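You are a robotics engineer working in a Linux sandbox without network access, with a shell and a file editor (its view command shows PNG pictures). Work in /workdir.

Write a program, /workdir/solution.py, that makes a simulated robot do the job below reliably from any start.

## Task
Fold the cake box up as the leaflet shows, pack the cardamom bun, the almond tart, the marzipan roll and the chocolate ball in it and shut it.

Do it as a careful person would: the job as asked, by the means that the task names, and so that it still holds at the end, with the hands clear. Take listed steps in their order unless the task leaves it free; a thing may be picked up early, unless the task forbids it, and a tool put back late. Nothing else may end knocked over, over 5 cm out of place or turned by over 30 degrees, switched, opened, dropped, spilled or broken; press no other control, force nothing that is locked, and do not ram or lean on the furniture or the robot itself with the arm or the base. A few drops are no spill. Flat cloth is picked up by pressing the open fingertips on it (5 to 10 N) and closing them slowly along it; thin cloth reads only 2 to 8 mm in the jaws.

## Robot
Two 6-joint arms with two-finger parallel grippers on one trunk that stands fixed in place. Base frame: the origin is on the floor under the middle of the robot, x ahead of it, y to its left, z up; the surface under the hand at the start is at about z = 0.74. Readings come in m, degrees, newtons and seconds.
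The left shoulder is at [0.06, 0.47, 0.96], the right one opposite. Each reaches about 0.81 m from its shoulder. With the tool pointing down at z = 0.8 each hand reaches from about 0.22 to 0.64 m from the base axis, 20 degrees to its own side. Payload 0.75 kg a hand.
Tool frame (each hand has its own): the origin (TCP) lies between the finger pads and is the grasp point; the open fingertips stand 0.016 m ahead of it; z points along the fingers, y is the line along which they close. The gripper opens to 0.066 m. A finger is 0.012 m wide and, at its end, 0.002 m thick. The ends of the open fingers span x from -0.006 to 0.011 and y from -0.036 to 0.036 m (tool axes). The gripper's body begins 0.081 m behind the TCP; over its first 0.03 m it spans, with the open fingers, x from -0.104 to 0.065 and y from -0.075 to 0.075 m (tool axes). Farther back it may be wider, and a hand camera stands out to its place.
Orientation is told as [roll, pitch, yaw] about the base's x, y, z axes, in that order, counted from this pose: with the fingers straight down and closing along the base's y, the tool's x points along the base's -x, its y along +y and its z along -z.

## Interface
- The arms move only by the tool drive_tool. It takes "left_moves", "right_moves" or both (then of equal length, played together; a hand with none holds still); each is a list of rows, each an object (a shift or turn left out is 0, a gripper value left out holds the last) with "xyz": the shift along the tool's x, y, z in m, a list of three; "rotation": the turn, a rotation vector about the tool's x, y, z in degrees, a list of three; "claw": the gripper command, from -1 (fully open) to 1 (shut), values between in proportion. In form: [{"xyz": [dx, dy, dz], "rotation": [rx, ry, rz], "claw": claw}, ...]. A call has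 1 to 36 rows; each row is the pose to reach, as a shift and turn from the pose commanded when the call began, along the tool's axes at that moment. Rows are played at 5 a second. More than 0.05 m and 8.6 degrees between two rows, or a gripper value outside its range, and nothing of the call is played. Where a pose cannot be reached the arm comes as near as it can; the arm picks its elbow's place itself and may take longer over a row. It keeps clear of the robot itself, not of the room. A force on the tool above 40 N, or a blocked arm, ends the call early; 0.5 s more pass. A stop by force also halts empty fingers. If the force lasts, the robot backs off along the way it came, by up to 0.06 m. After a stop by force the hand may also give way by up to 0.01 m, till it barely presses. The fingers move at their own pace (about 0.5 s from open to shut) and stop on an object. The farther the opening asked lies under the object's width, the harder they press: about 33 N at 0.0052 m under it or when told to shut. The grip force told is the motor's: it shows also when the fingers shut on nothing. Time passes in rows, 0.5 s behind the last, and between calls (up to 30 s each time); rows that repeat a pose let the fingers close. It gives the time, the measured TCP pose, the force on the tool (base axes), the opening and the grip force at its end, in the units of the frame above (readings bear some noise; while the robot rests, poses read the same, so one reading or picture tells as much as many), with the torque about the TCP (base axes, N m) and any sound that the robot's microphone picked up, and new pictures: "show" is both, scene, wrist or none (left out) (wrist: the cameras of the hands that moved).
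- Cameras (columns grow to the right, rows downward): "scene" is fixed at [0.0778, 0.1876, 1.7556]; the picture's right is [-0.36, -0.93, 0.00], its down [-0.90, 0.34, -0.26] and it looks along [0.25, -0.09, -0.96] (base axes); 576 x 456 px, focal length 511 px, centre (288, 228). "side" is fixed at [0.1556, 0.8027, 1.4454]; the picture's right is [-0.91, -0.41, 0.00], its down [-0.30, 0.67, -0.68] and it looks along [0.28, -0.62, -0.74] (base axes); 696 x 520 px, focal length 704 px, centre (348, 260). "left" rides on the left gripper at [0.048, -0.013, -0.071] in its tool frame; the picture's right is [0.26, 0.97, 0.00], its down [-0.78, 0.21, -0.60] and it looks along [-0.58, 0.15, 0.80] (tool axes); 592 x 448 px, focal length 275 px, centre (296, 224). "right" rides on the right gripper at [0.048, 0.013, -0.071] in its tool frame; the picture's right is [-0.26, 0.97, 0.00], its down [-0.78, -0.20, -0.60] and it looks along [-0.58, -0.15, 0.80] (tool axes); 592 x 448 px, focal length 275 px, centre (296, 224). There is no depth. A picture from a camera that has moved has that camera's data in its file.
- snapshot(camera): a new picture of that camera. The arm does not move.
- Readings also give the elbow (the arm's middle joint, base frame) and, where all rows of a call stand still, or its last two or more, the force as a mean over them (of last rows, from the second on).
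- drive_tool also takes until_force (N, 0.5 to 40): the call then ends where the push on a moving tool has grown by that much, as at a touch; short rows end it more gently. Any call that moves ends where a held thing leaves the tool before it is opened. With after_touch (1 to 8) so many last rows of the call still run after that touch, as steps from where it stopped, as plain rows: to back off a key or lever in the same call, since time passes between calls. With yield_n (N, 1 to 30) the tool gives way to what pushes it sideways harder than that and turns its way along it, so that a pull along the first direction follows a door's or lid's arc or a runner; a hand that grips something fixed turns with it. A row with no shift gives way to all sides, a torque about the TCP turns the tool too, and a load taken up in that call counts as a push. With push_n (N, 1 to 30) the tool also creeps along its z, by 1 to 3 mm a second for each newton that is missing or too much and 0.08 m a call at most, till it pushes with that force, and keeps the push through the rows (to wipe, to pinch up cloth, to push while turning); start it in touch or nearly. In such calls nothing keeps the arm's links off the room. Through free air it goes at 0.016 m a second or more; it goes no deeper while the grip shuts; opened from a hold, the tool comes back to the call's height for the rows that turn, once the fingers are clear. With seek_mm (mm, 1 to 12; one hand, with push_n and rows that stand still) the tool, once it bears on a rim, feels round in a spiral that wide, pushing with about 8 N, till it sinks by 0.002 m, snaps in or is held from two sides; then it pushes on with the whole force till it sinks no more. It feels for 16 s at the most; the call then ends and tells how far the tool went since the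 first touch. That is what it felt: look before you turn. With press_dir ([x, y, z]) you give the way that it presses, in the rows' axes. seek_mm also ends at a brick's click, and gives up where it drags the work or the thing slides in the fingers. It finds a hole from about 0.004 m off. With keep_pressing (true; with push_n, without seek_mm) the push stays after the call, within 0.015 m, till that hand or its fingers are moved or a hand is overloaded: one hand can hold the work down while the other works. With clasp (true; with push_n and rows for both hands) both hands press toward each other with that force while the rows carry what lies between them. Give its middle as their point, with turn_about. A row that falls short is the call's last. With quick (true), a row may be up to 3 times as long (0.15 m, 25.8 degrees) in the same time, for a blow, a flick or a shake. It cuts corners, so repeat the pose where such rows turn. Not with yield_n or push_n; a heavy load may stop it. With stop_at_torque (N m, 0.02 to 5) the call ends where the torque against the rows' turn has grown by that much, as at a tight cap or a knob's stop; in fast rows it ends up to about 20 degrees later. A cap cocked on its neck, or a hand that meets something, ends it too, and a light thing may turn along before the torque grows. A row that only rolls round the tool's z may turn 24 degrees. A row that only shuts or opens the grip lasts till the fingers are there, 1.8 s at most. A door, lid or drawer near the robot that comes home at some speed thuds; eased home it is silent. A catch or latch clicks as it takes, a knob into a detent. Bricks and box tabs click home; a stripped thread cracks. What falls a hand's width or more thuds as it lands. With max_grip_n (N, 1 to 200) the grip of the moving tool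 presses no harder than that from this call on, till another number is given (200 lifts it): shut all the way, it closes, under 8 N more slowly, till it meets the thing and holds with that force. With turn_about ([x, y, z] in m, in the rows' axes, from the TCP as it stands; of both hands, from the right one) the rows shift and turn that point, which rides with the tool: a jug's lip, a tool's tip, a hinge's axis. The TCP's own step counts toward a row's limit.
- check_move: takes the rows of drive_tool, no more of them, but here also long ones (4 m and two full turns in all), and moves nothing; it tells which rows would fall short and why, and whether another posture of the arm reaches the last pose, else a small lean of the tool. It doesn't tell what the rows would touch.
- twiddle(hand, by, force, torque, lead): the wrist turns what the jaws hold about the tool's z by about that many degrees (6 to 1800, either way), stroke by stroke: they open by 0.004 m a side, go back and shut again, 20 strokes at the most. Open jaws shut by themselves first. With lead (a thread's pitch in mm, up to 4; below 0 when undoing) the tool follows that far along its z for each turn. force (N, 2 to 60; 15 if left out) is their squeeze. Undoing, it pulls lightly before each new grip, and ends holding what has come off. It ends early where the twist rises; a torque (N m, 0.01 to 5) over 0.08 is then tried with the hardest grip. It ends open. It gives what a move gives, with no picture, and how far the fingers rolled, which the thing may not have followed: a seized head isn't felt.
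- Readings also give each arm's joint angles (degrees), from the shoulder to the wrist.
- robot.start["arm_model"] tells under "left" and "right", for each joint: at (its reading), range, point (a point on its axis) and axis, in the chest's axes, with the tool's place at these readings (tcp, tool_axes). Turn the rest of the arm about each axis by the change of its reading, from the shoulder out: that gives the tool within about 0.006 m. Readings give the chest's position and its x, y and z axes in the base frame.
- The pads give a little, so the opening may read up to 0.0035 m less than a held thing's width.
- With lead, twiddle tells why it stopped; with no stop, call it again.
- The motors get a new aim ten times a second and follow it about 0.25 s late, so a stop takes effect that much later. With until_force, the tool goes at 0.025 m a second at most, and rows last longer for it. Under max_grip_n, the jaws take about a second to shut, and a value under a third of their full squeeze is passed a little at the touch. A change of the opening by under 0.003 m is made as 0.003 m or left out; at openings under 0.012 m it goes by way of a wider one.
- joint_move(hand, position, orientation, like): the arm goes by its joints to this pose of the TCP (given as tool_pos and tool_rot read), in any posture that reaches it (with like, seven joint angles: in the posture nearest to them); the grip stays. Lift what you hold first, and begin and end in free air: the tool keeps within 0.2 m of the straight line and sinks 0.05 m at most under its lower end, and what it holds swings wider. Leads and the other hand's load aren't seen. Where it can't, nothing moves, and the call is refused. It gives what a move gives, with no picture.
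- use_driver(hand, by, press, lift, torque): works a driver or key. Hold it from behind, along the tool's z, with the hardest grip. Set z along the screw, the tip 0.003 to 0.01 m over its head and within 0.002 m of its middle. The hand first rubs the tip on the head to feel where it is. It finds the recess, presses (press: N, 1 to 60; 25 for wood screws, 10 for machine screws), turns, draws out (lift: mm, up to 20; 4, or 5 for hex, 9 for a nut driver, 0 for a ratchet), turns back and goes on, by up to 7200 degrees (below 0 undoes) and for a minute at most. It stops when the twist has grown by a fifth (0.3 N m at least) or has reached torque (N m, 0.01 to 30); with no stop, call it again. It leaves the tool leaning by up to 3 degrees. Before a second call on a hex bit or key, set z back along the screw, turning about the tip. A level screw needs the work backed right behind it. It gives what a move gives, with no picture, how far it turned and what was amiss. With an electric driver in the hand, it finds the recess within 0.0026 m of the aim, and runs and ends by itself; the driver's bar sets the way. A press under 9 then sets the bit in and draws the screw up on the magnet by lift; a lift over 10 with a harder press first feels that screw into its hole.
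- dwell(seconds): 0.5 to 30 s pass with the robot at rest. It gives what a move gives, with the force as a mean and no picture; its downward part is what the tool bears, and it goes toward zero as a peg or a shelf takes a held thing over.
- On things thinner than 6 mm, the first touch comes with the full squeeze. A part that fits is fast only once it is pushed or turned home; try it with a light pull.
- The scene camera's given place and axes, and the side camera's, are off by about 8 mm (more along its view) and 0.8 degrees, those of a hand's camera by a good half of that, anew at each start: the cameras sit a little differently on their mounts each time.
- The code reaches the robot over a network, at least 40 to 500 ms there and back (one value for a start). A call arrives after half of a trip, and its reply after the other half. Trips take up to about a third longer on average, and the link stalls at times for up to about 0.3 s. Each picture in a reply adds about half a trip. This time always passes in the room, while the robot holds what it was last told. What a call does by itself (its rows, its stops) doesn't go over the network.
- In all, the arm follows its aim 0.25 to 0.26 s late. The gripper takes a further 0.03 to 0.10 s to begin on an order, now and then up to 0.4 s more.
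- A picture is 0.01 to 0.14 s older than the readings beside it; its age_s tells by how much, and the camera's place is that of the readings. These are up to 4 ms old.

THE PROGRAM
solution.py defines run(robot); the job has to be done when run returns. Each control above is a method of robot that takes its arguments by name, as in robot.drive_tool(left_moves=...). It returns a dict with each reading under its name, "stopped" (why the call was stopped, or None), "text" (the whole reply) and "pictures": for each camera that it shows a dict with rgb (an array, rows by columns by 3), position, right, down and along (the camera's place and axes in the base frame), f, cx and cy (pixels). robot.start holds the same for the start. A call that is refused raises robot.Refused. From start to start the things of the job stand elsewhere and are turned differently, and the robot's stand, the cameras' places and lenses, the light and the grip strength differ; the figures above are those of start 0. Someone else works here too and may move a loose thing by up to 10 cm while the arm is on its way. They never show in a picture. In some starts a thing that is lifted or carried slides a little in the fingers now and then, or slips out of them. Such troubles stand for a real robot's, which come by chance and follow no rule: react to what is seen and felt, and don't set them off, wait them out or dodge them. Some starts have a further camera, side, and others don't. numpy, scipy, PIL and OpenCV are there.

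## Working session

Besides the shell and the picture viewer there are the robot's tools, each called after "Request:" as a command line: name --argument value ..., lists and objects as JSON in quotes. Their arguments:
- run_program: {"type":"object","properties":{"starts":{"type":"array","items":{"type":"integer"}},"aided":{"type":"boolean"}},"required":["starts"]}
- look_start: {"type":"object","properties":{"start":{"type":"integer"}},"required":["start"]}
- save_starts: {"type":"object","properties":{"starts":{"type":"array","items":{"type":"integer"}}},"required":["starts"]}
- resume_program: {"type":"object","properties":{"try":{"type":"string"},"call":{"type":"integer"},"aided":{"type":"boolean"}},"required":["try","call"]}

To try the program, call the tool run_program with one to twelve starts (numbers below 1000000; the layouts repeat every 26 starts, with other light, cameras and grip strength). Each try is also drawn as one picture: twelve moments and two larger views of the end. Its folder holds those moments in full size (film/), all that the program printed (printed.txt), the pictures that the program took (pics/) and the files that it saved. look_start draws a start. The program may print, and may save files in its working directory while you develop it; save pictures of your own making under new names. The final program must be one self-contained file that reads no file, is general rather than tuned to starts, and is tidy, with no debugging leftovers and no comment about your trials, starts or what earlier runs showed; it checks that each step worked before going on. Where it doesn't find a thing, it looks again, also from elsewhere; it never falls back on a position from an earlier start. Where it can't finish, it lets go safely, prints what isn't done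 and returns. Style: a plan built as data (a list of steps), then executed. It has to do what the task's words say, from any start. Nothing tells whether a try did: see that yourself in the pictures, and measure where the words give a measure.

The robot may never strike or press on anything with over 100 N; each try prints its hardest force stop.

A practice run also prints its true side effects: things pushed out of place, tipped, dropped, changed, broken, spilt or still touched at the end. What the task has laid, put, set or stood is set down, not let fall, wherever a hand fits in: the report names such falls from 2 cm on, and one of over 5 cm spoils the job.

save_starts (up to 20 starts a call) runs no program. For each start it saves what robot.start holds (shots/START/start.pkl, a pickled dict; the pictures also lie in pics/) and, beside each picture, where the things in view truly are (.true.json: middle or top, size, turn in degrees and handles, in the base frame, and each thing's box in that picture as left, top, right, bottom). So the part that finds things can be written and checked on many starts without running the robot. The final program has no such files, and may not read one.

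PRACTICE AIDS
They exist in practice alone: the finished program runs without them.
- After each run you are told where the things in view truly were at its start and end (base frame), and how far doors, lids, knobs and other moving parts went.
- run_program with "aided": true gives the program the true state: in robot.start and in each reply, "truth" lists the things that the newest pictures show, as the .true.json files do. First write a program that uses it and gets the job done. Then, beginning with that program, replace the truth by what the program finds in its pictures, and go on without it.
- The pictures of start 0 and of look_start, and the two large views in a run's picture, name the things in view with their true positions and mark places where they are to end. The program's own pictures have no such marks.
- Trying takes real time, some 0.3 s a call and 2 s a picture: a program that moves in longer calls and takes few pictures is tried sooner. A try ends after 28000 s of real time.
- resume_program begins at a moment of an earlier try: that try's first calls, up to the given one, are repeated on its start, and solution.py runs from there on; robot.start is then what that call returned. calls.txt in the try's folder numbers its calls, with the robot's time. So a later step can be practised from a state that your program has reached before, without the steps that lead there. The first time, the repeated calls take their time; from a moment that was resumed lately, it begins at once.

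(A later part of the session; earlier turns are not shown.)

View /workdir/v/a.png

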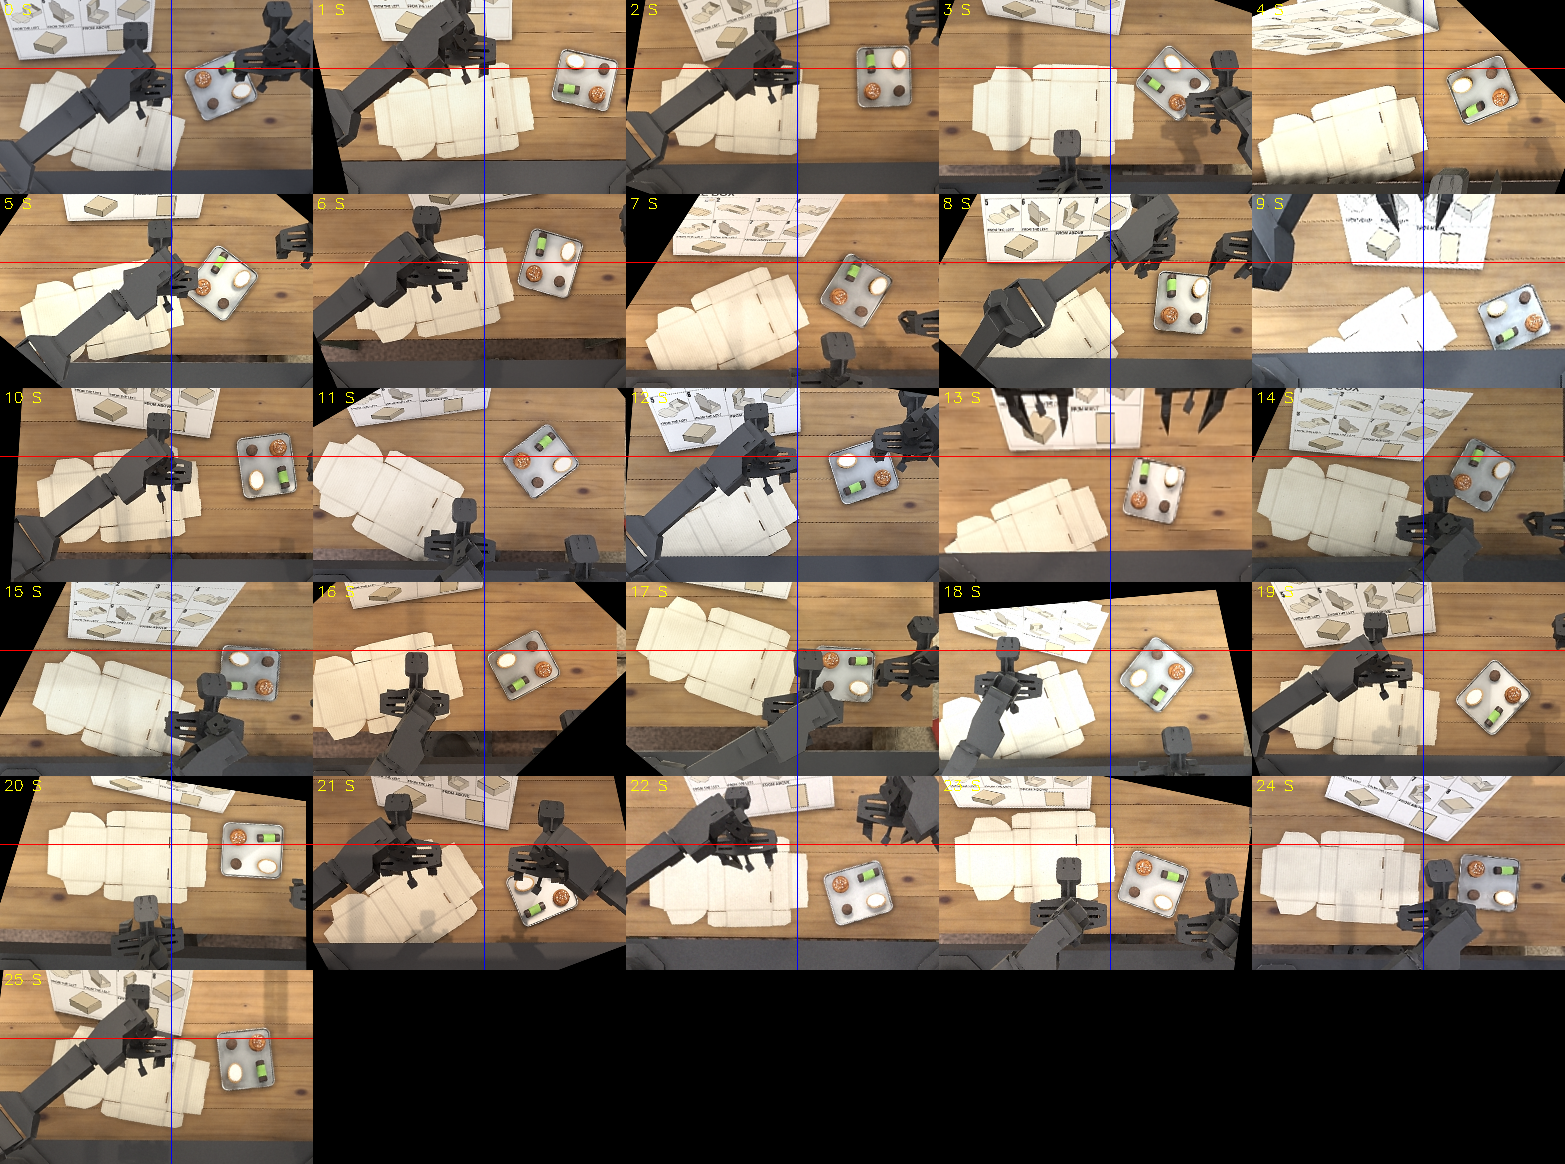

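```bash
cd /workdir; ls; ls dev; wc -l dev/*.py | tail -80
```

```text
__pycache__
dev
dry2.py
geo.py
lg.sh
lg2.sh
lg3.sh
lgs.sh
mk.sh
mk2.sh
pics
rect.py
runs
shots
solution.py
start0
v
a1.py
a10.py
a11.py
a12.py
a13.py
a2.py
a3.py
a4.py
a5.py
a6.py
a7.py
a8.py
a9.py
cal0.py
crop.py
ctl.py
dry.py
e1.py
e10.py
e11.py
e12.py
e13.py
e14.py
e15.py
e16.py
e17.py
e18.py
e19.py
e2.py
e20.py
e21.py
e22.py
e23.py
e24.py
e25.py
e26.py
e27.py
e28.py
e29.py
e3.py
e30.py
e31.py
e32.py
e33.py
e34.py
e35.py
e36.py
e37.py
e38.py
e39.py
e4.py
e40.py
e41.py
e42.py
e43.py
e44.py
e45.py
e46.py
e47.py
e48.py
e49.py
e5.py
e6.py
e7.py
e8.py
e9.py
kin.py
lib0.py
mont.py
prim.py
prim2.py
prim3.py
prim4.py
prim5.py
prim6.py
t1.py
t2.py
t3.py
vis0.py
     8 dev/a1.py
    13 dev/a10.py
     9 dev/a11.py
    17 dev/a12.py
    31 dev/a13.py
    13 dev/a2.py
    18 dev/a3.py
    40 dev/a4.py
    29 dev/a5.py
    61 dev/a6.py
    27 dev/a7.py
    10 dev/a8.py
     9 dev/a9.py
    47 dev/cal0.py
     7 dev/crop.py
   163 dev/ctl.py
    48 dev/dry.py
    14 dev/e1.py
    24 dev/e10.py
     3 dev/e11.py
    10 dev/e12.py
     9 dev/e13.py
    17 dev/e14.py
    14 dev/e15.py
    17 dev/e16.py
    26 dev/e17.py
     8 dev/e18.py
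     9 dev/e19.py
    21 dev/e2.py
    13 dev/e20.py
    13 dev/e21.py
    20 dev/e22.py
    27 dev/e23.py
     6 dev/e24.py
     8 dev/e25.py
    25 dev/e26.py
    10 dev/e27.py
    12 dev/e28.py
     9 dev/e29.py
    23 dev/e3.py
    10 dev/e30.py
    17 dev/e31.py
     4 dev/e32.py
    19 dev/e33.py
    13 dev/e34.py
     3 dev/e35.py
    12 dev/e36.py
    12 dev/e37.py
    12 dev/e38.py
    17 dev/e39.py
    15 dev/e4.py
    18 dev/e40.py
    20 dev/e41.py
    19 dev/e42.py
    22 dev/e43.py
     7 dev/e44.py
     9 dev/e45.py
     7 dev/e46.py
    15 dev/e47.py
     7 dev/e48.py
    15 dev/e49.py
    15 dev/e5.py
    20 dev/e6.py
    19 dev/e7.py
    19 dev/e8.py
    21 dev/e9.py
    37 dev/kin.py
    90 dev/lib0.py
    15 dev/mont.py
   286 dev/prim.py
   100 dev/prim2.py
    98 dev/prim3.py
    53 dev/prim4.py
    42 dev/prim5.py
    70 dev/prim6.py
     7 dev/t1.py
     9 dev/t2.py
    13 dev/t3.py
    68 dev/vis0.py
  2143 total
```

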